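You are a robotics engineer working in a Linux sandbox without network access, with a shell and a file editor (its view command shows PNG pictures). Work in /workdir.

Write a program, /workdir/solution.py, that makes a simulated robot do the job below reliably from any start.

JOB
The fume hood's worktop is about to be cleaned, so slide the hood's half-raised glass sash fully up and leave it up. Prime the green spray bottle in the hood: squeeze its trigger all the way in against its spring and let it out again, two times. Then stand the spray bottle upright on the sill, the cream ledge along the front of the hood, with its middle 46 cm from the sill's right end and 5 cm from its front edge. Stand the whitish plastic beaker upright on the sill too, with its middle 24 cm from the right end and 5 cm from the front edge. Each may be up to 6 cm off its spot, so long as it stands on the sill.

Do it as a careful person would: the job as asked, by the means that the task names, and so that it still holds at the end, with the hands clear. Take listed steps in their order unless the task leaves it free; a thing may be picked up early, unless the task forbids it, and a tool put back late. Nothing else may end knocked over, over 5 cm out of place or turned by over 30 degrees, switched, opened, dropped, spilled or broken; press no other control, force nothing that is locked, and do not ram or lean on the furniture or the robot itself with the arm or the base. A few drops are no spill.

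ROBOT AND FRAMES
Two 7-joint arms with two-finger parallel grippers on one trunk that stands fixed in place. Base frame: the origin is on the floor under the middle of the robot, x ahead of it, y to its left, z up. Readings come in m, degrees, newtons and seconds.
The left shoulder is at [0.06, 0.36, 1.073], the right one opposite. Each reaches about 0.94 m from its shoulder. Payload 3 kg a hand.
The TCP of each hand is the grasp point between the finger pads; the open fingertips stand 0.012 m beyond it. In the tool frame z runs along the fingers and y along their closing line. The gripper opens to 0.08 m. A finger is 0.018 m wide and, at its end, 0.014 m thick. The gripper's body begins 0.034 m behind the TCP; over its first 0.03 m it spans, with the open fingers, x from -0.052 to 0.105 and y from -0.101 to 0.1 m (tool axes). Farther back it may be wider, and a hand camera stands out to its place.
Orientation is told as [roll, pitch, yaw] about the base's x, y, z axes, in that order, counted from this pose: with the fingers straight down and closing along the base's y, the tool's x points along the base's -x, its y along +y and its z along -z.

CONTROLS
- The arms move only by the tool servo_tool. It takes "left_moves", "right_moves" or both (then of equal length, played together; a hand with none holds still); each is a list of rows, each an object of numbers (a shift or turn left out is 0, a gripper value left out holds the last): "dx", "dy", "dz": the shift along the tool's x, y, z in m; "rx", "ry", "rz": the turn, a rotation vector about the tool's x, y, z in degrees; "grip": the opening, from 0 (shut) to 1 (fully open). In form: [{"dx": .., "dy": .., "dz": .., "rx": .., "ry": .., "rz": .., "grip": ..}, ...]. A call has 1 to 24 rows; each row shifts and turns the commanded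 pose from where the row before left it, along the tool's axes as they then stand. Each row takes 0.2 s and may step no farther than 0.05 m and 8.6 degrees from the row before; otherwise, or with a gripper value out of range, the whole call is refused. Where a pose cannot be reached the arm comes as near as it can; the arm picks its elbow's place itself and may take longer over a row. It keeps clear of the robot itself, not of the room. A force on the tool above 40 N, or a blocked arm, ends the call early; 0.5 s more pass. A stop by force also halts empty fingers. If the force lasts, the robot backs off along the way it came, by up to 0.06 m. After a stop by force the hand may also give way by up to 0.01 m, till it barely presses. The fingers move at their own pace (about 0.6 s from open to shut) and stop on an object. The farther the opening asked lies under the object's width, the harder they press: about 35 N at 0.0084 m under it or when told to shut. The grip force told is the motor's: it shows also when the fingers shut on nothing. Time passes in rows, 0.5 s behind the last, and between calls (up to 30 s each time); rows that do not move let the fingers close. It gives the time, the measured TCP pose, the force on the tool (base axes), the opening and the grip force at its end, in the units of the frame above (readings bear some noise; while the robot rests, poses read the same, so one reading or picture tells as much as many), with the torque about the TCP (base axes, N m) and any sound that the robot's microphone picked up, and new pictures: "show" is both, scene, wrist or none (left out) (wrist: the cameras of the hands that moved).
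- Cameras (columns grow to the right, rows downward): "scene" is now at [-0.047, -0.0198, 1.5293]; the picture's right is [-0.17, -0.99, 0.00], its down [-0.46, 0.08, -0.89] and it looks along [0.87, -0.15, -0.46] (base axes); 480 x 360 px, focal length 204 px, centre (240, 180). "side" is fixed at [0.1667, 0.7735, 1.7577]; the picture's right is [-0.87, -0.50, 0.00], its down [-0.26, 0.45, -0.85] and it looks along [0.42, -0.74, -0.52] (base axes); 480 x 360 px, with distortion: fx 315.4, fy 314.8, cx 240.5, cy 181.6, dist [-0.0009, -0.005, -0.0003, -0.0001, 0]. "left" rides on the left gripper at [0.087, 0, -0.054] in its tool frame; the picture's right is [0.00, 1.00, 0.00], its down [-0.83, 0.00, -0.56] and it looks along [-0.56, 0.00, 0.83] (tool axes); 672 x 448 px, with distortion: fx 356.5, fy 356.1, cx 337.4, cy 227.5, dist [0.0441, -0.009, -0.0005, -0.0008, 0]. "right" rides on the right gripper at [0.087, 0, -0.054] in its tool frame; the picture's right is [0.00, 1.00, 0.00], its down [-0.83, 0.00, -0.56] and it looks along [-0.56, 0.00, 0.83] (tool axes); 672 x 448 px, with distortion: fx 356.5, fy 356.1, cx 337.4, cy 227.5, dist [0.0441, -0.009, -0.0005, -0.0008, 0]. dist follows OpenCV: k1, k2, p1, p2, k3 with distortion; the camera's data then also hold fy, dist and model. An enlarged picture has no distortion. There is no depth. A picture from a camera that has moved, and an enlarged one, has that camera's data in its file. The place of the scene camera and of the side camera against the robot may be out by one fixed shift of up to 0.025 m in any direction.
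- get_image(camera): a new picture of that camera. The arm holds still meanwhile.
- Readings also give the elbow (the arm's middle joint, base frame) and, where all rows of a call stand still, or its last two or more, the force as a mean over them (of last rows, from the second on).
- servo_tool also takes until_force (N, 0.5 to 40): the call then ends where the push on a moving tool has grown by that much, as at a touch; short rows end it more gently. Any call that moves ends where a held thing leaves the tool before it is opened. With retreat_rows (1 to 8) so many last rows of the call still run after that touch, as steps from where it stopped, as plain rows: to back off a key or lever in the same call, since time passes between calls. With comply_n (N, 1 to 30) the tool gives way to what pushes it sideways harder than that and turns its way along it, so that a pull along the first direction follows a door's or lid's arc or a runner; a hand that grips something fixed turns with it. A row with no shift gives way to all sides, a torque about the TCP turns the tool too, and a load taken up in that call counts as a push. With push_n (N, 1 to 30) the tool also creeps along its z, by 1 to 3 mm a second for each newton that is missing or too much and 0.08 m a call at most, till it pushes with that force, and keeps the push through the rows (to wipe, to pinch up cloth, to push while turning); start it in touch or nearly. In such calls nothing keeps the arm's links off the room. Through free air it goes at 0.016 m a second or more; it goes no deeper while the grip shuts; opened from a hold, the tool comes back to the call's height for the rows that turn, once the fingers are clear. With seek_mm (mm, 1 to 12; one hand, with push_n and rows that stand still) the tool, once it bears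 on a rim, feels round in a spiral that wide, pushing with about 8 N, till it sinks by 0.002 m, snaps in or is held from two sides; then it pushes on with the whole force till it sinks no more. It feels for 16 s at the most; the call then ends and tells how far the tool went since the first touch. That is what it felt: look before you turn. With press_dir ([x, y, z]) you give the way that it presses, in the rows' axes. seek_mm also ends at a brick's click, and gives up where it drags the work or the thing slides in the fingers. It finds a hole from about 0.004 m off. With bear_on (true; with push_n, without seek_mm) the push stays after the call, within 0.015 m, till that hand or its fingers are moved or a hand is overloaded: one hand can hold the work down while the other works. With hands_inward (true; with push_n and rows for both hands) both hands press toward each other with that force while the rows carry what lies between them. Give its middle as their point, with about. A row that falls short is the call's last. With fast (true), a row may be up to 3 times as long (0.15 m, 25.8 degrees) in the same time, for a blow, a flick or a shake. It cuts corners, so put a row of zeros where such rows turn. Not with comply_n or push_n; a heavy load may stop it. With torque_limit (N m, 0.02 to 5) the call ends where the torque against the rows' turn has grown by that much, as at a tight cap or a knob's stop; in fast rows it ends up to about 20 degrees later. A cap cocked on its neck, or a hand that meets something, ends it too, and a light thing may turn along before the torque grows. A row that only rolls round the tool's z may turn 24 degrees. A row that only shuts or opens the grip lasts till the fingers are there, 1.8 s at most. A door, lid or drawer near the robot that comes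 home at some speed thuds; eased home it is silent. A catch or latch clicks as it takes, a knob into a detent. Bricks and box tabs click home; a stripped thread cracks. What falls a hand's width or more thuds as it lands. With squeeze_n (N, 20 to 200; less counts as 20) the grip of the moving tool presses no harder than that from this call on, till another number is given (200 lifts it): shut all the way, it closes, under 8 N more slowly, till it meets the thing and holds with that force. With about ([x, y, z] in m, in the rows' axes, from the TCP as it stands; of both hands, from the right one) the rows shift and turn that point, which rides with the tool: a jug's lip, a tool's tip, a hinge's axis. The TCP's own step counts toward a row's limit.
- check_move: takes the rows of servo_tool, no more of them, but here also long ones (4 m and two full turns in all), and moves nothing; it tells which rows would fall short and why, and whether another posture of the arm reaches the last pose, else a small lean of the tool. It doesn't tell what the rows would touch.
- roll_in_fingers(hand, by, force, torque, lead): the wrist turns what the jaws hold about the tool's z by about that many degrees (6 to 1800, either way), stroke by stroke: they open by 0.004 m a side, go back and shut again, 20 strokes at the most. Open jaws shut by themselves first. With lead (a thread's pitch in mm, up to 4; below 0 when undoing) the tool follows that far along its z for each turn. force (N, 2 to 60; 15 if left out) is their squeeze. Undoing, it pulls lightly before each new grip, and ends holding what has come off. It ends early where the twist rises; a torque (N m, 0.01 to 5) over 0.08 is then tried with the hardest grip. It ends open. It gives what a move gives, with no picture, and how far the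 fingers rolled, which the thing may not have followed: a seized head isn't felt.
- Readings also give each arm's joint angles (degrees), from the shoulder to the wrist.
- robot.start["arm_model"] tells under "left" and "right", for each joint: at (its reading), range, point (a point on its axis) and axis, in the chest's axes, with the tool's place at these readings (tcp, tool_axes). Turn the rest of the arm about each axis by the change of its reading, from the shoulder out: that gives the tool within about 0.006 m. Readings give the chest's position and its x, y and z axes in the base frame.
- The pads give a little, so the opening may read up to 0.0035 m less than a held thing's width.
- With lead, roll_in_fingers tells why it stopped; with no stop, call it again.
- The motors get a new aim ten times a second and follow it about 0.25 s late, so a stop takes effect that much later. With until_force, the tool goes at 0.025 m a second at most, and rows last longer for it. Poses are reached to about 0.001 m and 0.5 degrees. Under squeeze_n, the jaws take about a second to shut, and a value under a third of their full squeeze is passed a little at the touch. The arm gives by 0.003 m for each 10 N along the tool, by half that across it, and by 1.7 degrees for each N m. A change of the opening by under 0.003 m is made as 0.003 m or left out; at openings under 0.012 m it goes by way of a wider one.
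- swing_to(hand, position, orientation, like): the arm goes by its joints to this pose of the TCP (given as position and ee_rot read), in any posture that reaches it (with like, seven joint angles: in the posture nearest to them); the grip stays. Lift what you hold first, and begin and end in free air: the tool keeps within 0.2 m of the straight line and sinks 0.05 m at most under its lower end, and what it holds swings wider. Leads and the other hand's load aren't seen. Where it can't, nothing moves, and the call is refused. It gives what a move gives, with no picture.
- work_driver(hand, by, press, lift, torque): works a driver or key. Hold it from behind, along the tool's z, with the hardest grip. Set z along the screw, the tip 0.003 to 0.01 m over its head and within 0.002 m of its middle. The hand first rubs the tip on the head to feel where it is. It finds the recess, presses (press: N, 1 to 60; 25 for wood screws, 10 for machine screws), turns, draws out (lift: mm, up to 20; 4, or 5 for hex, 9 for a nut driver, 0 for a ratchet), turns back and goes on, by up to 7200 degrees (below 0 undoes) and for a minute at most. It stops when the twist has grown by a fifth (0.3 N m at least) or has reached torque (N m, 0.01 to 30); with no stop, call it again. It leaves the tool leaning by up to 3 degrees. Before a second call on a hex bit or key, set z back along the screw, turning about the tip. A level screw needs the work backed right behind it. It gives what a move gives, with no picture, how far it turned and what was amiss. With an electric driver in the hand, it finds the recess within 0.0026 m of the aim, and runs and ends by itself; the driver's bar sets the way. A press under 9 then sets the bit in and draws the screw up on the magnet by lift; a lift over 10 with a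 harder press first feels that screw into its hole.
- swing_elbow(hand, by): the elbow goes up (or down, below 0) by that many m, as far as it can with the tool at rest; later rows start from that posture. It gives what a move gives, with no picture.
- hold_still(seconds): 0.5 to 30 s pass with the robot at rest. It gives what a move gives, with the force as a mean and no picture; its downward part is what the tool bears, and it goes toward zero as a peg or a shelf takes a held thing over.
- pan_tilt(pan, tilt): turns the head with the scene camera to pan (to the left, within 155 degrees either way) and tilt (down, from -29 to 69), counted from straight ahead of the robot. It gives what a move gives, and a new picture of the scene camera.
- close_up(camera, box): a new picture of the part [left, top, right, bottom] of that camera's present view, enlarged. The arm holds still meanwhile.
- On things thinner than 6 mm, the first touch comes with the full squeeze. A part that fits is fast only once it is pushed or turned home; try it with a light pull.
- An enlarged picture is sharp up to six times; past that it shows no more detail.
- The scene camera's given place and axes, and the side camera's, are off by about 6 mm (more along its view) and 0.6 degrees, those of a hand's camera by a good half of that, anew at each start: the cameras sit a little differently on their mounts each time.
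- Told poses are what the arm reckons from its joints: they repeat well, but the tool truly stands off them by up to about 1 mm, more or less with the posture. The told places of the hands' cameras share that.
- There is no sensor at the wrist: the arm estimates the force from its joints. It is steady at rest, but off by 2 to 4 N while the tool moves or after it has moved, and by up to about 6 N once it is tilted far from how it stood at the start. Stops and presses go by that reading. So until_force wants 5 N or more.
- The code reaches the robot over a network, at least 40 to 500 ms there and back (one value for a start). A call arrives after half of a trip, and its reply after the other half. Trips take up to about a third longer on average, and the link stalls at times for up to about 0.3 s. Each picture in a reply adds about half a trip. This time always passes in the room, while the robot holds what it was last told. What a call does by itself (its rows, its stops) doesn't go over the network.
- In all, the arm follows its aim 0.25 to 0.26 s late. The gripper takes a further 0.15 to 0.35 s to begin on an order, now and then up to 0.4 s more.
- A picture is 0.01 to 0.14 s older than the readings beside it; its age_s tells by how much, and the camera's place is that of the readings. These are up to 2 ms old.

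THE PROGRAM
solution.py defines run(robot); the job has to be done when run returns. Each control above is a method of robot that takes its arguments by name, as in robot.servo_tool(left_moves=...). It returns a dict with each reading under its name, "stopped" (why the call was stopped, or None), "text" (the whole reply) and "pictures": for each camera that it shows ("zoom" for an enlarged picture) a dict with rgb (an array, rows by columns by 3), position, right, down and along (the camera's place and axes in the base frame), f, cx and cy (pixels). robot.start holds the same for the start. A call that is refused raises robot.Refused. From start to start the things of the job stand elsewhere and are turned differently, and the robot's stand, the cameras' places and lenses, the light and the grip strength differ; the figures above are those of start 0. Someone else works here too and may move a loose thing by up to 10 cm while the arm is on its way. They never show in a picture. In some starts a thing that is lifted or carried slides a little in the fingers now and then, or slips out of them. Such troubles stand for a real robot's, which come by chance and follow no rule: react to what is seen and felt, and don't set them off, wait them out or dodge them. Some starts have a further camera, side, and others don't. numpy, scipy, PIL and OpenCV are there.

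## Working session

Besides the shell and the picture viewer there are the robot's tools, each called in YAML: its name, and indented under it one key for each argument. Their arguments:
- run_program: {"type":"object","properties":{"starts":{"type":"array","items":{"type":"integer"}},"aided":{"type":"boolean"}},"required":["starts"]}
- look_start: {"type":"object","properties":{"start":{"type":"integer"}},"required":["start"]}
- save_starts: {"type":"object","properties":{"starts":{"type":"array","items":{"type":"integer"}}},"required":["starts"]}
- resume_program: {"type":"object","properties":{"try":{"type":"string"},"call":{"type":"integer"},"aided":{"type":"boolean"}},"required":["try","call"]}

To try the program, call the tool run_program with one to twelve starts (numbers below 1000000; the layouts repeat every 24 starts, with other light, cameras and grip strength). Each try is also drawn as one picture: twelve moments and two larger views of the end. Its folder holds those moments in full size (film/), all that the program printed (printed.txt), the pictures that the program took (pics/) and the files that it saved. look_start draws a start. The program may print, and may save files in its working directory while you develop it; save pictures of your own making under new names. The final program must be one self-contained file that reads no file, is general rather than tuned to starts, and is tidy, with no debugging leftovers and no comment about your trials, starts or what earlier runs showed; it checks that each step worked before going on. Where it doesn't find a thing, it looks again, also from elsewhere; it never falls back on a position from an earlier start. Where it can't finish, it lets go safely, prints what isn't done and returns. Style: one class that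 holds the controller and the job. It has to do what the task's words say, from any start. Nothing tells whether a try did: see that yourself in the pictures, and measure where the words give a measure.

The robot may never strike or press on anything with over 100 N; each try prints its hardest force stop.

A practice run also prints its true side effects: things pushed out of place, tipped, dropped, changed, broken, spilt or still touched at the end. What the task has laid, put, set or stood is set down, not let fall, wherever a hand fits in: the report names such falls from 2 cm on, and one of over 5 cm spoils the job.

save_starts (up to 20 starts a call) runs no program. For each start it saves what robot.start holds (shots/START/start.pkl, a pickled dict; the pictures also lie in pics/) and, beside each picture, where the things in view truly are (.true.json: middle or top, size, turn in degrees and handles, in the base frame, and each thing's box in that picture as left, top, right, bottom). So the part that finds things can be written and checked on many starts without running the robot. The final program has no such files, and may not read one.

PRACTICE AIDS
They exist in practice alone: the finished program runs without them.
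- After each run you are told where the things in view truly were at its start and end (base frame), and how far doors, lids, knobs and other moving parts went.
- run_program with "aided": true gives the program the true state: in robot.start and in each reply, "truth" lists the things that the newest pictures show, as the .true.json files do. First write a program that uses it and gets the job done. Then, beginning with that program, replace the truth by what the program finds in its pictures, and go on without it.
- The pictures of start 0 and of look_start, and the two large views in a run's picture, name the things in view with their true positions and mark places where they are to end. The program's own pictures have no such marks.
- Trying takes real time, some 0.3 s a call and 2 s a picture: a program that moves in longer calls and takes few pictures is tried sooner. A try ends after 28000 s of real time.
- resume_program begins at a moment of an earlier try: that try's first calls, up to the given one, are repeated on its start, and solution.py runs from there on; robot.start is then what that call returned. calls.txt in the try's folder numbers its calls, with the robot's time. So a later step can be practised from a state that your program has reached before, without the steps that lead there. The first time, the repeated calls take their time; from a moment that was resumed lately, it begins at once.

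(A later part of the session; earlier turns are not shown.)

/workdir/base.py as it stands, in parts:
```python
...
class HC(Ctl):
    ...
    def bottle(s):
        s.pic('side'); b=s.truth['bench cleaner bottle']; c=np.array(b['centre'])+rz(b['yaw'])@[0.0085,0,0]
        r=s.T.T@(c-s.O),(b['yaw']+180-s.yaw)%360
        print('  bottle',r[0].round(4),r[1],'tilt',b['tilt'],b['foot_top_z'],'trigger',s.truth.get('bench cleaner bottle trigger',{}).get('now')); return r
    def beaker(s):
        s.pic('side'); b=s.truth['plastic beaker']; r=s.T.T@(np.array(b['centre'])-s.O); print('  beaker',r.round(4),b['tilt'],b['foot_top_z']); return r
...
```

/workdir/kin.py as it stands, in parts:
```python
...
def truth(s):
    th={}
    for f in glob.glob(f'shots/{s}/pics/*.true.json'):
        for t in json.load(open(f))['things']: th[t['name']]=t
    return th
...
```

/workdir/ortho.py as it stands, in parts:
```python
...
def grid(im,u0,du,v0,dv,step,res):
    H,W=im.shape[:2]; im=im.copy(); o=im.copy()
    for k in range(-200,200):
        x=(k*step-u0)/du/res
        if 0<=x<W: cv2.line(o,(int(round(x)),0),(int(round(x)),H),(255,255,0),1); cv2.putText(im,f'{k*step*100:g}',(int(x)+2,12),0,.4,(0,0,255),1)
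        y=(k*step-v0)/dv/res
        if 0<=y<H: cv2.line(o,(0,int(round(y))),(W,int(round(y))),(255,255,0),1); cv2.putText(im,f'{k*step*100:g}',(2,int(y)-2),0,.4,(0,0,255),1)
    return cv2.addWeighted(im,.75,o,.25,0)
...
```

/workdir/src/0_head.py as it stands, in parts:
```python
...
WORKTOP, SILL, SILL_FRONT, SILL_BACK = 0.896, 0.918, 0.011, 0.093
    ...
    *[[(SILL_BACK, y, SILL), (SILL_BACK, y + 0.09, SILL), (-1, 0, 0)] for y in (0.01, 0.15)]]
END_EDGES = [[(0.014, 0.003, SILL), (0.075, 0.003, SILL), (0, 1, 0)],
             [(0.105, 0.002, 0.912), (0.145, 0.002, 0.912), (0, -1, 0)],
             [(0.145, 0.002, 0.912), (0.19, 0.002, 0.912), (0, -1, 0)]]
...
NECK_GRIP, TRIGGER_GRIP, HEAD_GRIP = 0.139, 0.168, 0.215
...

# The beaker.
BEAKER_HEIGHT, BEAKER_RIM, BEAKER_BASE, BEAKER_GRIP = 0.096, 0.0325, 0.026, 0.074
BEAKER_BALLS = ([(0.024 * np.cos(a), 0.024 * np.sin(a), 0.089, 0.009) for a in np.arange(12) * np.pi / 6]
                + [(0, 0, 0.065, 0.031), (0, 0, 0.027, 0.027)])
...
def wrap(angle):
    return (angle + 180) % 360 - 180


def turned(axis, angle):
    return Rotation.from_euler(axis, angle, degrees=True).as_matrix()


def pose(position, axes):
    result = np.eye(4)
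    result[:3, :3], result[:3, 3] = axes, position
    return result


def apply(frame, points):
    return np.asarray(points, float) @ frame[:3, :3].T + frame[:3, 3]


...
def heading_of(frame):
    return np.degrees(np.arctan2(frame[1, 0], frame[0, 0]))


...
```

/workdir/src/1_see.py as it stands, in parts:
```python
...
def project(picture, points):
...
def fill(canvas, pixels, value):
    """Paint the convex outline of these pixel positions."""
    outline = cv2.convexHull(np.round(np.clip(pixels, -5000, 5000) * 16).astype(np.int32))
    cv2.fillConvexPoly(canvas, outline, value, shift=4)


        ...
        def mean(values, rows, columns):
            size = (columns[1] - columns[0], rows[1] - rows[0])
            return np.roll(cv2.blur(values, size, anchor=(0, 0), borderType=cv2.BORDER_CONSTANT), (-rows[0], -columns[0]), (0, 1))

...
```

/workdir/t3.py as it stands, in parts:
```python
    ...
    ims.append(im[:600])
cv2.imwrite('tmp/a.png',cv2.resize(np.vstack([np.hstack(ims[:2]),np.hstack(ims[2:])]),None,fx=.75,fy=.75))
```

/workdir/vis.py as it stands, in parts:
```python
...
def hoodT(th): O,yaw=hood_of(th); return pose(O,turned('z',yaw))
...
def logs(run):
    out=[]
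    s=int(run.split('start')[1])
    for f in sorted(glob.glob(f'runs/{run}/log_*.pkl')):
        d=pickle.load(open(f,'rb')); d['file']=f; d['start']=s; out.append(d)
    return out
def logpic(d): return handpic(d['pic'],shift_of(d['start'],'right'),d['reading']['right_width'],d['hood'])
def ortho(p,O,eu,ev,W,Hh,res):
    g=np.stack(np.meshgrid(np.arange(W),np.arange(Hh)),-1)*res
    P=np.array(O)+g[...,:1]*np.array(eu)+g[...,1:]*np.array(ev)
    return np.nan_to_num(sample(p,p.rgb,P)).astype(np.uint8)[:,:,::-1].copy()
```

```bash
cd /workdir && sed -i 's/(0.014, 0.003, SILL), (0.075, 0.003, SILL)/(0.014, 0.006, SILL), (0.075, 0.006, SILL)/; s/, 0.002, 0.912)/, 0.0055, 0.912)/g' src/0_head.py && cat >> vis.py <<'EOF'
def true_thing(tr,H,name):
    t=tr['bench cleaner bottle' if name=='bottle' else 'plastic beaker']
    if name=='bottle':
        c=np.array(t['centre'])+turned('z',t['yaw'])@[0.0085,0,0]; return np.linalg.inv(H)@pose((c[0],c[1],t['foot_top_z'][0]),turned('z',t['yaw']+180)),t['tilt']
    c=t['centre']; return np.linalg.inv(H)@pose((c[0],c[1],t['foot_top_z'][0]),H[:3,:3]),t['tilt']
RUNS=('007_start1','007_start5','007_start10','007_start2','007_start0','007_start22')
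EOF
cat > tmp/f.py <<'EOF'
exec(open('vis.py').read())
ims=[]
for run in RUNS:
    for d in logs(run):
        if d['tag']=='glance bottle':
            B,tilt=true_thing(d['truth'],d['hood'],'bottle')
            if tilt<6:
                im=d['pic']['rgb'][:,170:506,::-1].copy(); cv2.putText(im,f"{run[9:]} {d['file'][-7:-4]} n={heading_of(B):.0f}",(5,440),0,.5,(0,255,255),1); ims.append(im)
print(len(ims)); ims=ims[:12]
cv2.imwrite('tmp/a.png',np.vstack([np.hstack(ims[k:k+4]) for k in (0,4,8)]))
EOF
python3 tmp/f.py
```

```text
16
```

View /workdir/tmp/a.png

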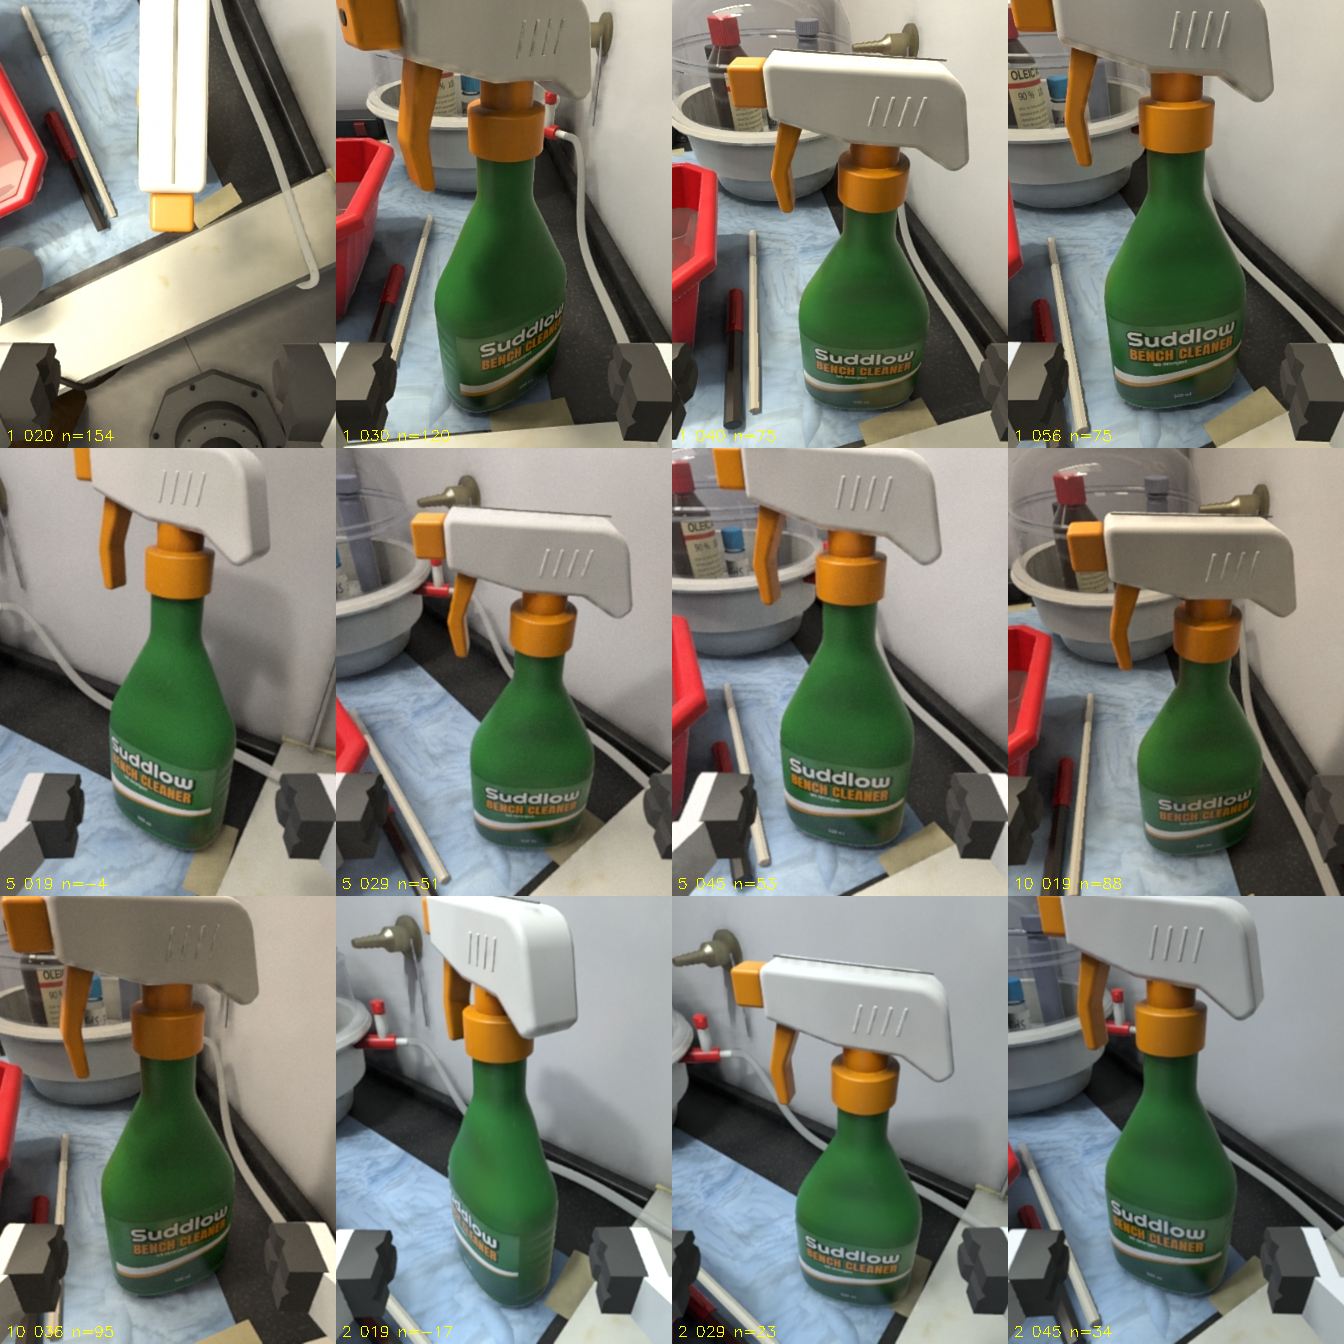

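```bash
cd /workdir && cat >> src/1_see.py <<'EOF'


def bottle_colours(picture):
    """Two layers from 0 to 1: how surely each pixel is the bottle's green, and its orange."""
    rgb = picture.rgb
    plain = (np.ptp(rgb, axis=2) < 0.3 * rgb.max(2)) & (rgb.min(2) > 70) & (rgb.max(2) < 245)
    cast = np.median(rgb[plain], 0) if plain.any() else np.ones(3)
    red, green, blue = cv2.GaussianBlur(rgb * (cast.mean() / cast).astype(np.float32), (0, 0), 0.7).transpose(2, 0, 1)
    greens = (green - np.maximum(red, blue)) / (green + 12)
    oranges = np.minimum.reduce([(green - blue) / (green + 25) - 0.1, 3 * (green / (red + 1) - 0.25), 3 * (0.95 - green / (red + 1))])
    return np.clip(0.5 + (greens - 0.17) / 0.14, 0, 1), np.clip(0.5 + (oranges - 0.27) / 0.16, 0, 1)
EOF
cat > tmp/f.py <<'EOF'
exec(open('vis.py').read())
from ortho import grid
ims=[];ms=[]
for run,k in (('007_start1','040'),('007_start10','019'),('007_start2','029')):
    d=[d for d in logs(run) if k in d['file'][-7:]][0]; B,tilt=true_thing(d['truth'],d['hood'],'bottle'); p=logpic(d); res=0.0003
    ims.append(grid(ortho(p,apply(B,(0.07,0,0.24)),-B[:3,0],(0,0,-1),448,820,res),0.07,-1,0.24,-1,0.01,res))
for run,k in (('007_start1',1),('007_start10',2),('007_start2',3),('007_start22',2),('007_start5',-1),('007_start0',1)):
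    p=logpic(logs(run)[k]); g,o=bottle_colours(p); ms.append(cv2.resize((np.dstack([p.rgb.mean(2)/400,g*.9+o*.5,o])*255).clip(0,255).astype(np.uint8),(448,298)))
cv2.imwrite('tmp/a.png',np.vstack([np.hstack(ims),np.hstack(ms[:3]),np.hstack(ms[3:])]))
EOF
python3 tmp/f.py
```

```text
(no output)
```

View /workdir/tmp/a.png

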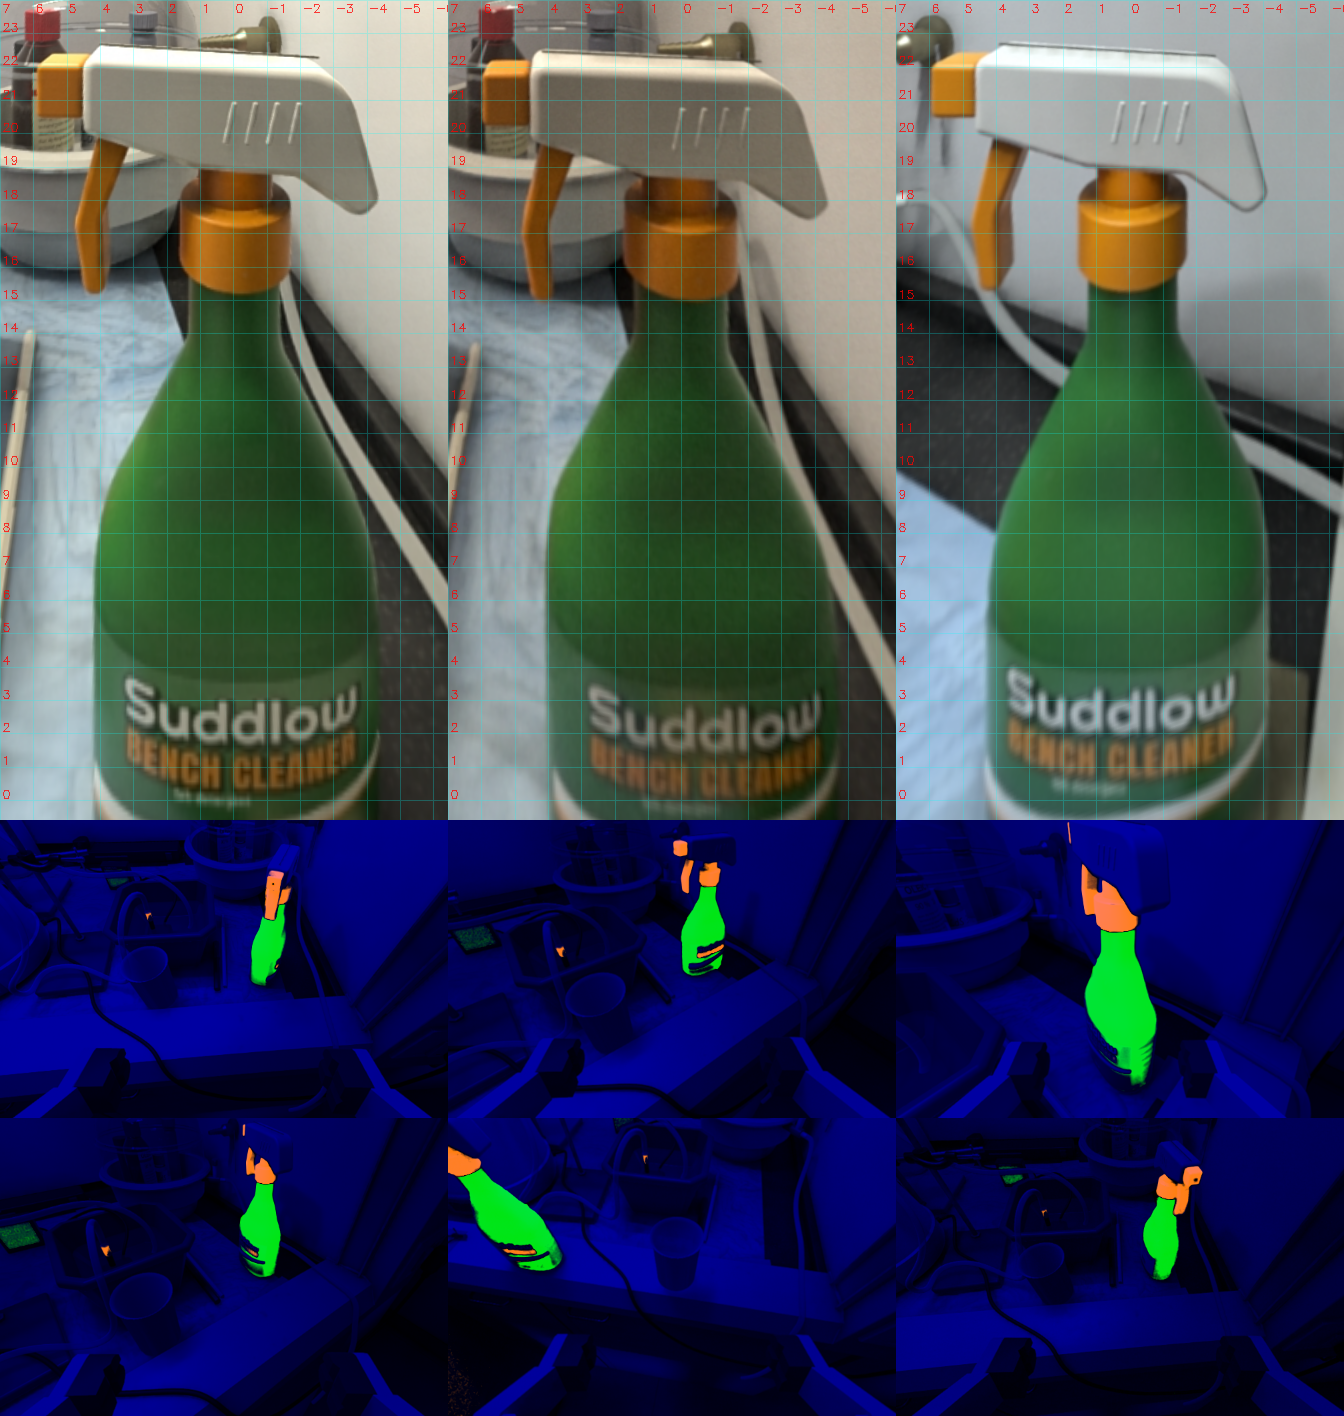

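```bash
cd /workdir && python3 - <<'EOF'
s=open('src/0_head.py').read()
s=s.replace('''
# The beaker.
''','''BOTTLE_RINGS = [                                # round parts: the colour, and rings of (z, half length, half width)
    ("label", [(0.003, 0.041, 0.025), (0.056, 0.042, 0.026)]),
    ("green", [(0.056, 0.042, 0.026), (0.075, 0.0415, 0.0255), (0.092, 0.037, 0.0235), (0.137, 0.0135, 0.013)]),
    ("green", [(0.13, 0.0132, 0.0132), (0.159, 0.0132, 0.0132)]),
    ("orange", [(0.159, 0.0162, 0.0162), (0.18, 0.0162, 0.0162)]),
    ("orange", [(0.18, 0.0105, 0.0105), (0.191, 0.0105, 0.0105)])]
BOTTLE_SLABS = [                                # flat parts: the colour, half the thickness, and corners (x, z)
    ("orange", 0.006, [(0.033, 0.198), (0.042, 0.2), (0.0472, 0.173), (0.04, 0.173)]),
    ("orange", 0.006, [(0.0472, 0.173), (0.04, 0.173), (0.039, 0.154), (0.0455, 0.154)]),
    ("orange", 0.0072, [(0.045, 0.206), (0.058, 0.206), (0.058, 0.2215), (0.045, 0.2215)]),
    ("white", 0.0115, [(0.0445, 0.2), (0.0445, 0.224), (-0.025, 0.224), (-0.018, 0.191), (0.018, 0.191)]),
    ("white", 0.0115, [(-0.018, 0.191), (-0.025, 0.224), (-0.033, 0.213), (-0.039, 0.184), (-0.034, 0.181)])]

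# The beaker.
''')
open('src/0_head.py','w').write(s)
s=open('src/1_see.py').read()
s+='''

def ring(z, half_length, half_width, count=20):
    angles = np.arange(count) * 2 * np.pi / count
    return np.column_stack([half_length * np.cos(angles), half_width * np.sin(angles), np.full(count, z)])


def standing(x, y, floor, heading=0.0, lean_x=0.0, lean_y=0.0):
    """The pose of a thing on a floor, leaning about the point of its axis that lies over x, y at the neck's height."""
    axes = Rotation.from_rotvec((-lean_y, lean_x, 0), degrees=True).as_matrix() @ turned("z", heading)
    return pose((x - NECK_GRIP * axes[0, 2], y - NECK_GRIP * axes[1, 2], floor), axes)


def floor_at(x):
    return np.where(x < SILL_BACK, SILL, WORKTOP)


def bottle_match(picture):
    """A function that tells how much of the picture's green and orange a bottle at a pose explains.

    It gives that area, less what it paints wrongly, and the area that it paints.
    """
    paints = {"green": (1, 0, 0, 0), "orange": (0, 1, 0, 0), "label": (0, 0, 1, 0), "white": (0, 0, 0, 0)}
    parts = ([(colour, np.concatenate([ring(*size) for size in rings])) for colour, rings in BOTTLE_RINGS]
             + [(colour, [(x, y, z) for x, z in corners for y in (-half, half)]) for colour, half, corners in BOTTLE_SLABS])
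    corners = np.concatenate([points for _, points in parts])
    ends = np.cumsum([0] + [len(points) for _, points in parts])
    green, orange = picture.colours
    worth = np.dstack([2 * green - 1, 4 * orange - 2, 1.25 * green - 0.25]) * (picture.hidden == 0)[..., None]

    def match(bottle):
        pixels = project(picture, apply(bottle, corners))
        left, top = np.clip(pixels.min(0), 0, (green.shape[1] - 1, green.shape[0] - 1)).astype(int)
        right, bottom = np.clip(pixels.max(0) + 2, 1, green.shape[::-1]).astype(int)
        canvas = np.zeros((bottom - top, right - left, 3), np.float32)
        from_nozzle_side = (picture.camera[:3, 3] - bottle[:3, 3]) @ bottle[:3, 0] > 0.045
        for part in (0, 1, 2, 3, 4, 5, 6, 8, 9, 7) if from_nozzle_side else (5, 6, 7, 0, 1, 2, 3, 4, 8, 9):
            fill(canvas, pixels[ends[part]:ends[part + 1]] - (left, top), paints[parts[part][0]])
        return float((canvas * worth[top:bottom, left:right]).sum()), canvas
    return match
'''
open('src/1_see.py','w').write(s)
EOF
cat > tmp/f.py <<'EOF'
exec(open('vis.py').read())
def refine(match,start,floor,steps,evals):
    start=np.array(start,float); n=len(start)
    r=minimize(lambda v:-match(standing(v[0],v[1],floor,*v[2:]))[0],start,method='Nelder-Mead',options=dict(initial_simplex=np.vstack([start-np.array(steps)/n,start+np.diag(steps)]),maxfev=evals,xatol=1,fatol=0.5))
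    return r.x,-r.fun,r.nfev
ims=[]
for run in RUNS:
    for d in logs(run)[1:]:
        B,tilt=true_thing(d['truth'],d['hood'],'bottle')
        if tilt>6 or 'beaker' in d['tag']: continue
        p=logpic(d); p.colours=bottle_colours(p); m=bottle_match(p); t=time.time()
        v,sc,n=refine(m,[B[0,3]+.003,B[1,3]-.003,heading_of(B)+5,0,0],B[2,3],[.004,.004,8,2,2],300)
        T=standing(v[0],v[1],B[2,3],*v[2:]); c=m(T)[1].sum((0,1))
        print(run[9:],d['file'][-7:-4],d['tag'][:6],'n=%.0f'%heading_of(B),'tilt',tilt,((v[:2]-B[:2,3])*1000).round(1),round(wrap(v[2]-heading_of(B)),1),v[3:].round(1),'q=%.2f'%(sc/(c@[1,2,1])),int(sc),n,round(time.time()-t,2))
EOF
python3 tmp/f.py
```

```text
1 015 find1 n=154 tilt 0 [ 4.5 -0.8] 1.8 [-0.4  0.9] q=0.72 5963 118 0.38
1 018 find b n=154 tilt 0 [ 4.7 -6.1] -2.8 [-0.4 -0.5] q=0.83 8289 150 0.27
1 020 glance n=154 tilt 0 [-0.9 -2.1] 0.0 [0.7 1.1] q=0.12 358 89 0.17
1 028 find b n=120 tilt 1 [1.9 0.1] 4.7 [0.1 0.7] q=0.10 347 121 0.23
1 030 glance n=120 tilt 1 [ 8.1 -0.4] -2.7 [0.5 0.1] q=0.76 33665 194 0.62
1 038 find b n=75 tilt 1 [ 5.4 -5.8] -3.3 [-0.6  0.5] q=0.75 38561 180 0.56
1 040 glance n=75 tilt 1 [ 6.3 -1.9] 1.2 [-0.7  0.3] q=0.63 20606 181 0.81
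1 054 find b n=75 tilt 3 [ 7.9 -1.8] 0.3 [ 2.3 -0.8] q=0.66 24693 132 0.35
1 056 glance n=75 tilt 3 [11.2 -3.8] 0.5 [ 2.5 -1.1] q=0.71 29031 156 0.92
1 065 find b n=90 tilt 0 [ 6.6 -0.1] 0.4 [-1.7  1.1] q=0.60 29663 184 1.0
5 015 find1 n=-4 tilt 5 [ 6.6 -5.8] -2.7 [-0.8 -3.1] q=0.76 5548 159 0.34
5 017 find b n=-4 tilt 5 [  7.7 -11.3] -3.7 [ 1.  -4.3] q=0.68 6529 171 0.31
5 019 glance n=-4 tilt 5 [  7.2 -13.2] 2.3 [ 0.2 -4.9] q=0.72 23874 155 0.39
5 027 find b n=51 tilt 1 [ 8.5 -2.1] -0.5 [ 0.6 -0.3] q=0.69 25238 163 0.46
5 029 glance n=51 tilt 1 [ 5.1 -4.5] 0.8 [ 0.5 -0.3] q=0.68 20395 154 0.41
5 043 find b n=53 tilt 3 [ 4.5 -5.8] 2.0 [ 0.8 -1.6] q=0.68 22880 139 0.42
5 045 glance n=53 tilt 3 [11.2 -6.2] 3.3 [ 2.2 -1.8] q=0.68 24949 168 0.42
5 054 find b n=92 tilt 0 [6.5 0.3] -1.1 [-2.4 -0.1] q=0.58 23548 189 0.53
10 015 find1 n=88 tilt 0 [ 3.6 -2. ] -6.4 [-2.7  2. ] q=0.57 5717 155 0.25
10 017 find b n=88 tilt 0 [ 4.3 -0.9] 1.8 [0.3 0.3] q=0.58 6597 126 0.26
10 019 glance n=88 tilt 0 [ 3.9 -1.3] -1.2 [-1.1  1.6] q=0.62 19404 143 0.36
10 034 find b n=95 tilt 0 [ 1.5 -1. ] -1.0 [-1.7  1.5] q=0.62 22666 191 0.47
10 036 glance n=95 tilt 0 [ 5.2 -0.9] -3.5 [-1.   1.6] q=0.68 27217 176 0.41
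10 045 find b n=85 tilt 0 [ 5.1 -1.8] -0.8 [-2.8  1.8] q=0.62 27318 179 0.49
2 015 find1 n=-17 tilt 0 [ 2.5 -1.2] 3.4 [-0.9  1. ] q=0.64 3462 98 0.14
2 017 find b n=-17 tilt 0 [ 5.7 -7.5] -2.5 [0.2 1. ] q=0.76 5963 114 0.16
2 019 glance n=-17 tilt 0 [ 6.3 -8.9] -0.7 [-0.2  1.5] q=0.82 21519 171 0.4
2 027 find b n=23 tilt 0 [ 8.7 -2.6] -0.4 [-0.4  1. ] q=0.83 21987 156 0.42
2 029 glance n=23 tilt 0 [ 3.8 -7.6] 2.2 [-1.   0.9] q=0.65 19320 170 0.47
2 043 find b n=34 tilt 1 [ 4.3 -6.7] 3.1 [-0.2 -0.5] q=0.66 23915 171 0.52
2 045 glance n=34 tilt 1 [10.5 -8.2] 2.5 [ 0.4 -1. ] q=0.66 23088 166 0.32
2 054 find b n=85 tilt 0 [8.  0.8] -0.9 [-1.2 -0.3] q=0.61 22765 196 0.42
0 016 find1 n=-171 tilt 0 [ 5.5 -0.2] -0.5 [-0.5  1.2] q=0.80 7916 125 0.17
0 019 find b n=-171 tilt 0 [ 6.6 -3.4] 1.7 [0.7 0. ] q=0.62 7460 129 0.16
0 021 glance n=-171 tilt 0 [ 8.9 -4.8] 7.0 [-0.9  2.1] q=0.75 31000 194 1.49
0 029 find b n=-131 tilt 0 [9.1 1.7] 7.0 [-1.2  1.4] q=0.72 35608 163 0.55
0 031 glance n=-131 tilt 0 [ 5.1 -1.6] -1.5 [-0.2  0.4] q=0.66 21174 146 0.47
22 015 find1 n=-7 tilt 0 [-1.4  1.9] -0.9 [-1.   1.1] q=0.73 4312 164 0.35
22 017 find b n=-7 tilt 0 [ 5.8 -2.4] -3.1 [-0.2  1.6] q=0.72 6630 138 0.41
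22 019 glance n=-7 tilt 0 [ 4.4 -4.5] -1.5 [-0.4  1.4] q=0.75 26005 167 0.45
22 027 find b n=32 tilt 0 [ 5.6 -0.3] -1.6 [-0.7  1.5] q=0.77 30652 185 0.6
22 029 glance n=32 tilt 0 [ 1.8 -3.6] 2.6 [-1.2  1.6] q=0.65 22134 180 0.53
```

```bash
cd /workdir && cat >> vis.py <<'EOF'
def residual(p,T):
    g,o=p.colours; pix=project(p,apply(T,np.concatenate([np.concatenate([ring(*s) for s in r]) for _,r in BOTTLE_RINGS]+[[(x,y,z) for x,z in c for y in(-h,h)] for _,h,c in BOTTLE_SLABS])))
    l,t=np.clip(pix.min(0),0,(671,447)).astype(int); c=bottle_match(p)(T)[1]; full=np.zeros(p.rgb.shape,np.float32); full[t:t+c.shape[0],l:l+c.shape[1]]=c
    im=p.rgb[:,:,::-1].astype(np.uint8).copy()
    for k,col in ((0,(255,0,255)),(1,(255,0,0)),(2,(0,255,255))):
        m=(full[...,k]>0).astype(np.uint8); im[(m-cv2.erode(m,np.ones((3,3),np.uint8)))>0]=col
    return im,(np.dstack([full.max(2)*.6,g*.9+o*.5,o])*255).clip(0,255).astype(np.uint8)
EOF
cat > tmp/g.py <<'EOF'
exec(open('vis.py').read())
A=[];Bm=[]
for run,k in (('007_start1','040'),('007_start10','036'),('007_start2','019'),('007_start22','029')):
    d=[d for d in logs(run) if k in d['file'][-7:]][0]; B,tilt=true_thing(d['truth'],d['hood'],'bottle'); p=logpic(d); p.colours=bottle_colours(p)
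    a,b=residual(p,B); A.append(cv2.resize(a[:,220:444],None,fx=1.5,fy=1.5)); Bm.append(cv2.resize(b[:,220:444],None,fx=1.5,fy=1.5))
cv2.imwrite('tmp/a.png',np.vstack([np.hstack(A),np.hstack(Bm)]))
EOF
python3 tmp/g.py
```

```text
(no output)
```

View /workdir/tmp/a.png

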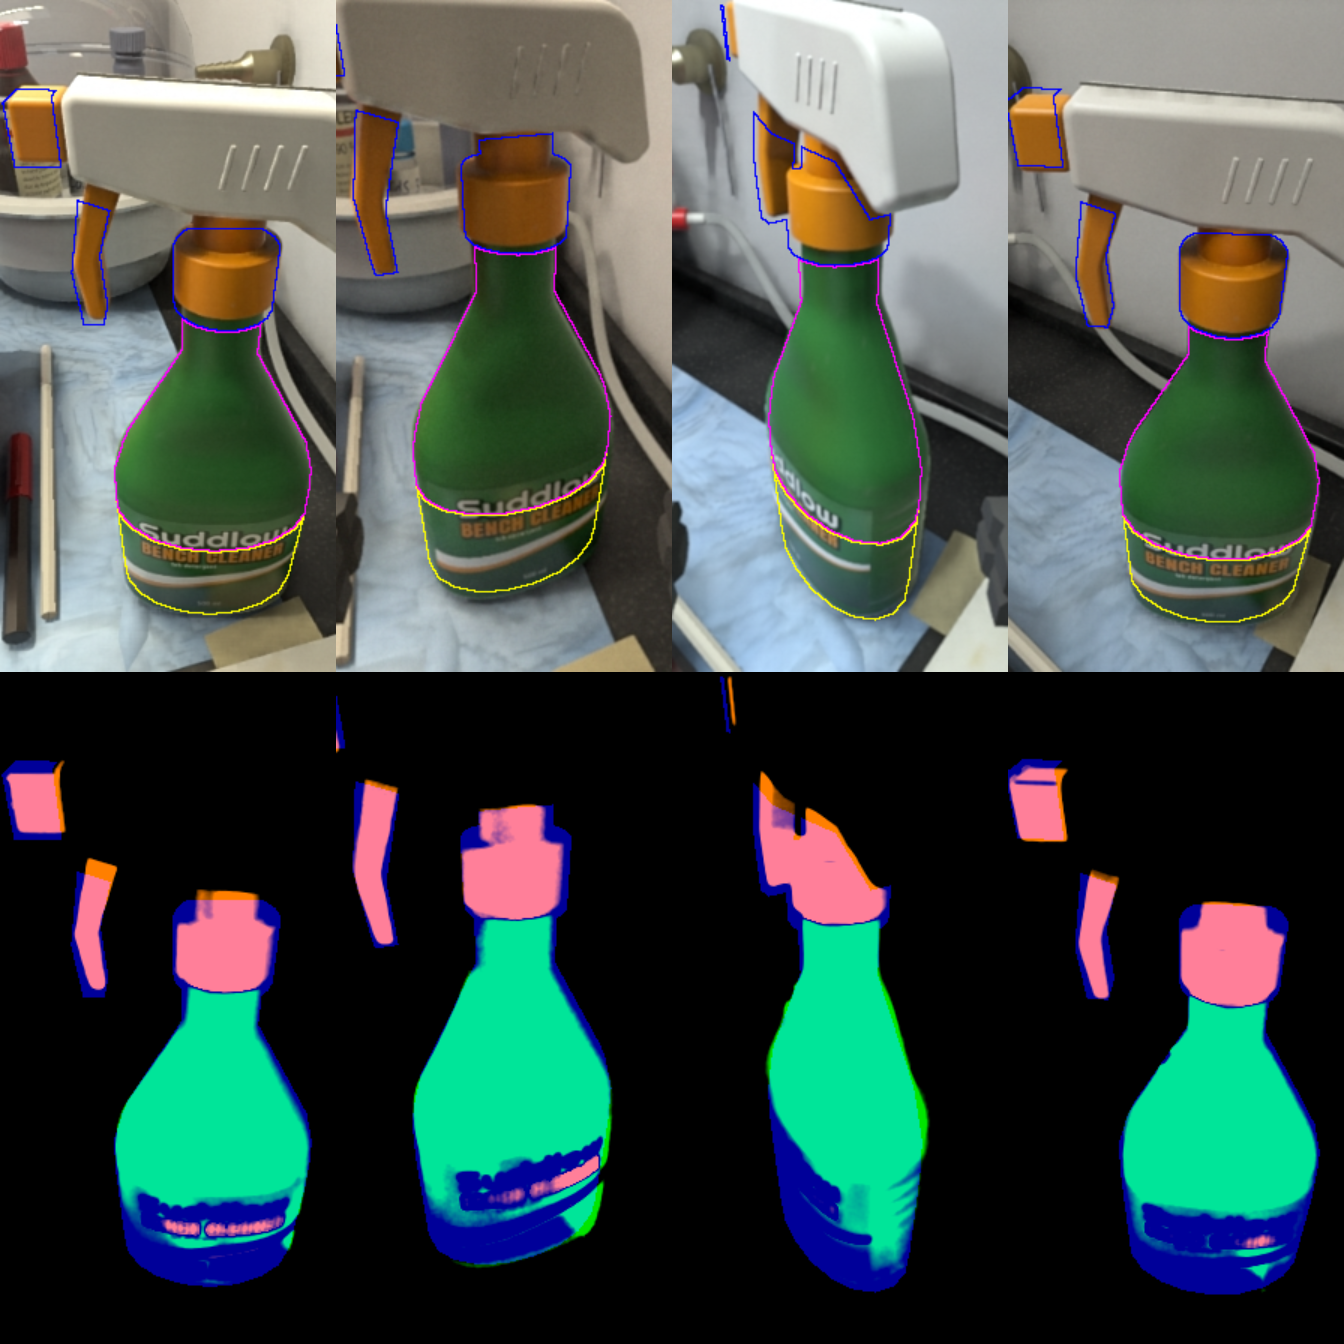

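```bash
cd /workdir && python3 - <<'EOF'
s=open('src/1_see.py').read()
s=s.replace('''    angles = np.arange(count) * 2 * np.pi / count
    return np.column_stack([half_length * np.cos(angles), half_width * np.sin(angles), np.full(count, z)])
''','''    """Points on a level oval; the longer it is, the squarer its ends."""
    angles = np.arange(count) * 2 * np.pi / count
    oval = np.column_stack([np.cos(angles), np.sin(angles)])
    oval = np.sign(oval) * np.abs(oval) ** (half_width / half_length) ** SQUARE * (half_length, half_width)
    return np.column_stack([oval, np.full(count, z)])
''').replace("1.25 * green - 0.25]","green]").replace("float((canvas * worth[top:bottom, left:right]).sum())",'float(np.einsum("ijk,ijk", canvas, worth[top:bottom, left:right]))')
s=s.replace("def ring(","SQUARE=0.5\ndef ring(")
open('src/1_see.py','w').write(s)
EOF
cat > tmp/g.py <<'EOF'
exec(open('vis.py').read())
D=[]
for run in RUNS:
    for d in logs(run)[1:]:
        B,tilt=true_thing(d['truth'],d['hood'],'bottle')
        if tilt>1 or 'beaker' in d['tag']: continue
        p=logpic(d); p.colours=bottle_colours(p); D.append((p,B))
print(len(D))
P=dict(a0=.0415,b0=.026,z1=.08,a1=.041,b1=.0255,z2=.094,a2=.037,b2=.0235,z3=.137,a3=.0135,rn=.0128,zc=.161,rc=.016,zt=.179,rs=.0105,sq=.005,
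  tw=.0055,t1=.033,t2=.041,t3=.047,t4=.0405,tz=.173,t5=.039,t6=.045,te=.155,nw=.007,n0=.044,n1=.0575,nz0=.206,nz1=.2205,hw=.0115,hx=.0435,hz=.202,hb=.193,h2=.018,h3=-.018,tx=-.034,tzz=.182)
def setp(P):
    global BOTTLE_RINGS,BOTTLE_SLABS,SQUARE
    g=SimpleNamespace(**P); SQUARE=g.sq*100
    BOTTLE_RINGS=[("label",[(.003,g.a0,g.b0),(.068,g.a0,g.b0)]),("green",[(.068,g.a0,g.b0),(g.z1,g.a1,g.b1),(g.z2,g.a2,g.b2),(g.z3,g.a3,g.a3)]),("green",[(.13,g.rn,g.rn),(g.zc,g.rn,g.rn)]),
      ("orange",[(g.zc,g.rc,g.rc),(g.zt,g.rc,g.rc)]),("orange",[(g.zt,g.rs,g.rs),(.195,g.rs,g.rs)])]
    BOTTLE_SLABS=[("orange",g.tw,[(g.t1,.202),(g.t2,.202),(g.t3,g.tz),(g.t4,g.tz)]),("orange",g.tw,[(g.t3,g.tz),(g.t4,g.tz),(g.t5,g.te),(g.t6,g.te)]),
      ("orange",g.nw,[(g.n0,g.nz0),(g.n1,g.nz0),(g.n1,g.nz1),(g.n0,g.nz1)]),("white",g.hw,[(g.hx,g.hz),(g.hx,.224),(-.025,.224),(g.h3,g.hb),(g.h2,g.hb)]),
      ("white",g.hw,[(g.h3,g.hb),(-.025,.224),(-.033,.213),(-.039,.185),(g.tx,g.tzz)])]
def total(P):
    setp(P); t=0
    for p,B in D:
        s,c=bottle_match(p)(B); t+=s/np.sum((p.camera[:3,3]-apply(B,(0,0,.14)))**2)**-.5
    return t
# speed: cache the worth layers
src=open('src/1_see.py').read(); i=src.index('def bottle_match'); f=src[i:]; f=f[:f.index('return match')+13]
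f=f.replace('worth = np.dstack','worth = picture.worth = picture.worth if hasattr(picture,"worth") else np.dstack').replace('4 * orange - 2, green]','4 * orange - 2, 0*green+0.9]'); f=f.replace('0*green+0.9]','green*1.0]'); exec(f)
best=total(P); t0=time.time()
for step in (.001,.001,.0005,.0005,.0003):
    for k in P:
        for sg in (1,-1):
            imp=False
            for _ in range(3):
                Q=dict(P); Q[k]+=sg*step
                if k in('a0','b0') and Q[k]>{'a0':.0425,'b0':.027}[k]: break
                v=total(Q)
                if v>best: best,P,imp=v,Q,True
                else: break
            if imp: break
    print(step,best,time.time()-t0)
print({k:round(v,4) for k,v in P.items()})
EOF
OMP_NUM_THREADS=1 python3 tmp/g.py
```

```text
35
0.001 127530.20150042415 12.524253606796265
0.001 128178.17768013036 21.833799839019775
0.0005 128323.14407331157 29.259544610977173
0.0005 128390.22927037648 35.53241968154907
0.0003 128544.10456836042 43.52963137626648
{'a0': 0.04, 'b0': 0.0223, 'z1': 0.0771, 'a1': 0.0397, 'b1': 0.0233, 'z2': 0.091, 'a2': 0.035, 'b2': 0.022, 'z3': 0.1356, 'a3': 0.0135, 'rn': 0.0118, 'zc': 0.1617, 'rc': 0.0147, 'zt': 0.1751, 'rs': 0.009, 'sq': 0.0083, 'tw': 0.0055, 't1': 0.0302, 't2': 0.0352, 't3': 0.0465, 't4': 0.0405, 'tz': 0.1758, 't5': 0.0403, 't6': 0.042, 'te': 0.1563, 'nw': 0.004, 'n0': 0.043, 'n1': 0.057, 'nz0': 0.2065, 'nz1': 0.22, 'hw': 0.011, 'hx': 0.0435, 'hz': 0.2023, 'hb': 0.192, 'h2': 0.0127, 'h3': -0.017, 'tx': -0.036, 'tzz': 0.181}
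```

```bash
cd /workdir && python3 - <<'EOF'
s=open('src/0_head.py').read()
i=s.index('BOTTLE_RINGS'); j=s.index('\n# The beaker.')
s=s[:i]+'''BOTTLE_RINGS = [                                # round parts: the colour, and rings of (z, half length, half width)
    ("label", [(0.003, 0.04, 0.0228), (0.068, 0.04, 0.0228)]),
    ("green", [(0.068, 0.04, 0.0228), (0.077, 0.0397, 0.023), (0.091, 0.035, 0.022), (0.1356, 0.0135, 0.0135)]),
    ("green", [(0.13, 0.012, 0.012), (0.1617, 0.012, 0.012)]),
    ("orange", [(0.1617, 0.015, 0.015), (0.1755, 0.015, 0.015)]),
    ("orange", [(0.1755, 0.0093, 0.0093), (0.195, 0.0093, 0.0093)])]
BOTTLE_SLABS = [                                # flat parts: the colour, half the thickness, and corners (x, z)
    ("orange", 0.0055, [(0.031, 0.202), (0.0365, 0.202), (0.0465, 0.175), (0.0405, 0.175)]),
    ("orange", 0.0055, [(0.0465, 0.175), (0.0405, 0.175), (0.0395, 0.156), (0.0435, 0.156)]),
    ("orange", 0.006, [(0.0435, 0.2065), (0.057, 0.2065), (0.057, 0.22), (0.0435, 0.22)]),
    ("white", 0.011, [(0.0435, 0.2023), (0.0435, 0.224), (-0.025, 0.224), (-0.017, 0.192), (0.013, 0.192)]),
    ("white", 0.011, [(-0.017, 0.192), (-0.025, 0.224), (-0.033, 0.213), (-0.039, 0.185), (-0.036, 0.181)])]
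'''+s[j:]
open('src/0_head.py','w').write(s)
s=open('src/1_see.py').read()
s=s.replace("SQUARE=0.5\n","").replace("** (half_width / half_length) ** SQUARE *","** (half_width / half_length) ** 0.8 *")
open('src/1_see.py','w').write(s)
EOF
OMP_NUM_THREADS=1 python3 tmp/f.py
```

```text
1 015 find1 n=154 tilt 0 [ 2.3 -0.8] 0.7 [-0.4  0.8] q=0.82 6253 148 0.17
1 018 find b n=154 tilt 0 [ 2.2 -2.2] 0.4 [-0.3  0.6] q=0.88 8722 126 0.16
1 020 glance n=154 tilt 0 [-0.  -1.6] 1.6 [-0.3  1.6] q=0.30 746 129 0.15
1 028 find b n=120 tilt 1 [ 1.1 -0.1] 5.2 [-0.3  1.3] q=0.20 549 131 0.17
1 030 glance n=120 tilt 1 [0.8 0.5] 1.1 [ 0.9 -0.4] q=0.80 35830 164 0.26
1 038 find b n=75 tilt 1 [ 0.9 -1. ] -0.5 [-0.4 -0.2] q=0.79 41348 166 0.32
1 040 glance n=75 tilt 1 [ 0.9 -0. ] -0.4 [-0.2 -0.1] q=0.76 23897 168 0.26
1 054 find b n=75 tilt 3 [ 2.5 -0.2] -0.8 [ 3.7 -1.1] q=0.78 28157 212 0.35
1 056 glance n=75 tilt 3 [ 3.6 -1. ] -1.1 [ 3.9 -1.7] q=0.80 32023 199 0.32
1 065 find b n=90 tilt 0 [-0.8  0.9] -0.3 [0.3 0.4] q=0.70 33890 150 0.27
5 015 find1 n=-4 tilt 5 [ 2.2 -2.7] -2.0 [-0.4 -3.8] q=0.84 6177 168 0.22
5 017 find b n=-4 tilt 5 [ 4.4 -7.3] -2.0 [-1.4 -2. ] q=0.78 7327 143 0.19
5 019 glance n=-4 tilt 5 [ 3.8 -7. ] 0.2 [ 0.1 -3.5] q=0.79 25532 179 0.27
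5 027 find b n=51 tilt 1 [ 2.6 -0.8] -1.0 [ 0.7 -0.5] q=0.76 27461 152 0.25
5 029 glance n=51 tilt 1 [ 1.5 -0.4] 0.1 [ 1.2 -1.4] q=0.79 22787 137 0.23
5 043 find b n=53 tilt 3 [ 0.2 -2.4] -1.6 [ 1.7 -1.9] q=0.79 25398 149 0.25
5 045 glance n=53 tilt 3 [ 5.4 -3.2] 1.1 [ 1.1 -1.5] q=0.78 27125 132 0.22
5 054 find b n=92 tilt 0 [-0.7 -0.5] -1.0 [-0.2 -0.2] q=0.69 27797 187 0.34
10 015 find1 n=88 tilt 0 [-2.4  1.2] -2.7 [-0.5  0.6] q=0.68 6793 148 0.24
10 017 find b n=88 tilt 0 [-1.2  2.1] -1.8 [-0.1  0.4] q=0.72 7936 153 0.24
10 019 glance n=88 tilt 0 [-1.6  0.7] -2.7 [0.2 0.5] q=0.75 22753 175 0.3
10 034 find b n=95 tilt 0 [-3.3  0.4] -2.6 [-1.1  0.5] q=0.75 26360 174 0.28
10 036 glance n=95 tilt 0 [-1.8  1. ] 0.5 [-0.3  0.6] q=0.77 30568 225 0.35
10 045 find b n=85 tilt 0 [-2.8  0.5] -0.2 [-0.5  0.8] q=0.70 30800 190 0.34
2 015 find1 n=-17 tilt 0 [ 1.  -0.2] 2.5 [-1.   1.3] q=0.82 3939 145 0.18
2 017 find b n=-17 tilt 0 [ 0.5 -1.9] -1.7 [-0.3  0.4] q=0.81 6531 108 0.14
2 019 glance n=-17 tilt 0 [ 2.1 -3.3] -0.5 [-0.5  1. ] q=0.84 22661 153 0.22
2 027 find b n=23 tilt 0 [ 3.  -1.9] -0.4 [-0.1  0.4] q=0.86 23424 142 0.23
2 029 glance n=23 tilt 0 [ 1.4 -2.5] 1.0 [-0.7 -0.2] q=0.76 21783 157 0.24
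2 043 find b n=34 tilt 1 [ 1.9 -2.3] 1.2 [-0.1 -1.3] q=0.77 26491 140 0.23
2 045 glance n=34 tilt 1 [ 5.  -4.1] 1.2 [ 0.2 -0.9] q=0.74 25159 137 0.22
2 054 find b n=85 tilt 0 [ 3.2 -1.5] -0.8 [-1.5 -0.4] q=0.71 25547 178 0.31
0 016 find1 n=-171 tilt 0 [0.5 2.4] 1.6 [0.6 0.9] q=0.83 8201 140 0.17
0 019 find b n=-171 tilt 0 [ 3.1 -0.2] 2.7 [0.4 0.6] q=0.75 8616 142 0.19
0 021 glance n=-171 tilt 0 [2. 1.] 2.4 [-0.1  1. ] q=0.77 32952 138 0.22
0 029 find b n=-131 tilt 0 [3.9 1.9] 3.8 [-1.6  1.3] q=0.77 37985 154 0.29
0 031 glance n=-131 tilt 0 [0.8 1.4] 2.2 [0.1 0.4] q=0.78 23745 151 0.24
22 015 find1 n=-7 tilt 0 [-2.9  3.5] -1.0 [-0.   0.5] q=0.84 4803 147 0.19
22 017 find b n=-7 tilt 0 [0.6 3.3] -2.4 [-0.4  1.1] q=0.80 7369 123 0.17
22 019 glance n=-7 tilt 0 [0.1 0.6] -1.7 [-1.   1.8] q=0.81 27988 154 0.25
22 027 find b n=32 tilt 0 [-1.1  1.3] -1.3 [-0.3  0.8] q=0.81 32816 183 0.32
22 029 glance n=32 tilt 0 [-0.6  1.5] 1.1 [-1.1  0.7] q=0.78 25088 204 0.31
```

```bash
cd /workdir && cat > tmp/g.py <<'EOF'
exec(open('vis.py').read())
ims=[]
for run in RUNS:
    for d in logs(run)[1:]:
        if 'beaker' not in d['tag'] and d['tag']!='find1': continue
        if 'plastic beaker' not in d['seen']: continue
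        B,tilt=true_thing(d['truth'],d['hood'],'beaker'); p=logpic(d)
        pts=apply(B,np.concatenate([ring(.096,.0325,.0325,12),ring(.0,.026,.026,12)])); px=project(p,pts); c=px.mean(0); r=np.ptp(px,axis=0).max()*.62
        k=224/(2*r); M=np.array([[k,0,112-k*c[0]],[0,k,112-k*c[1]]]); im=cv2.warpAffine(p.rgb[:,:,::-1].astype(np.uint8),M,(224,224))
        for q in (px-c)*k+112: cv2.circle(im,tuple(np.round(q).astype(int)),1,(0,0,255),-1)
        cv2.putText(im,f"{run[9:]} {d['file'][-7:-4]} t{tilt} {B[2,3]}",(5,215),0,.45,(0,255,255),1); ims.append(im)
print(len(ims)); ims+= [0*ims[0]]*6
cv2.imwrite('tmp/a.png',np.vstack([np.hstack(ims[k:k+6]) for k in range(0,len(ims)-6,6)]))
print(truth(0)['plastic beaker'],truth(22)['plastic beaker'])
for s in range(24): print(true_thing(truth(s),hoodT(truth(s)),'beaker')[0][:3,3].round(3),end=' ')
EOF
OMP_NUM_THREADS=1 python3 tmp/g.py
```

```text
18
{'name': 'plastic beaker', 'centre': [0.834, 0.058, 0.945], 'size': [0.068, 0.065, 0.094], 'yaw': -90.0, 'tilt': 3, 'foot_top_z': [0.896, 0.994], 'box': [305, 273, 335, 317]} {'name': 'plastic beaker', 'centre': [0.596, -0.584, 0.945], 'size': [0.068, 0.065, 0.094], 'yaw': -135.0, 'tilt': 3, 'foot_top_z': [0.896, 0.994]}
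[0.129 0.318 0.896] [0.129 0.318 0.896] [0.129 0.318 0.896] [0.129 0.318 0.896] [0.129 0.318 0.896] [0.129 0.318 0.896] [0.129 0.318 0.896] [0.129 0.318 0.896] [0.129 0.318 0.896] [0.129 0.318 0.896] [0.129 0.318 0.896] [0.129 0.318 0.896] [0.129 0.318 0.896] [0.129 0.318 0.896] [0.129 0.318 0.896] [0.129 0.318 0.896] [0.129 0.318 0.896] [0.129 0.318 0.896] [0.129 0.318 0.896] [0.129 0.318 0.896] [0.129 0.318 0.896] [0.129 0.318 0.896] [0.129 0.319 0.896] [0.129 0.318 0.896] 
```

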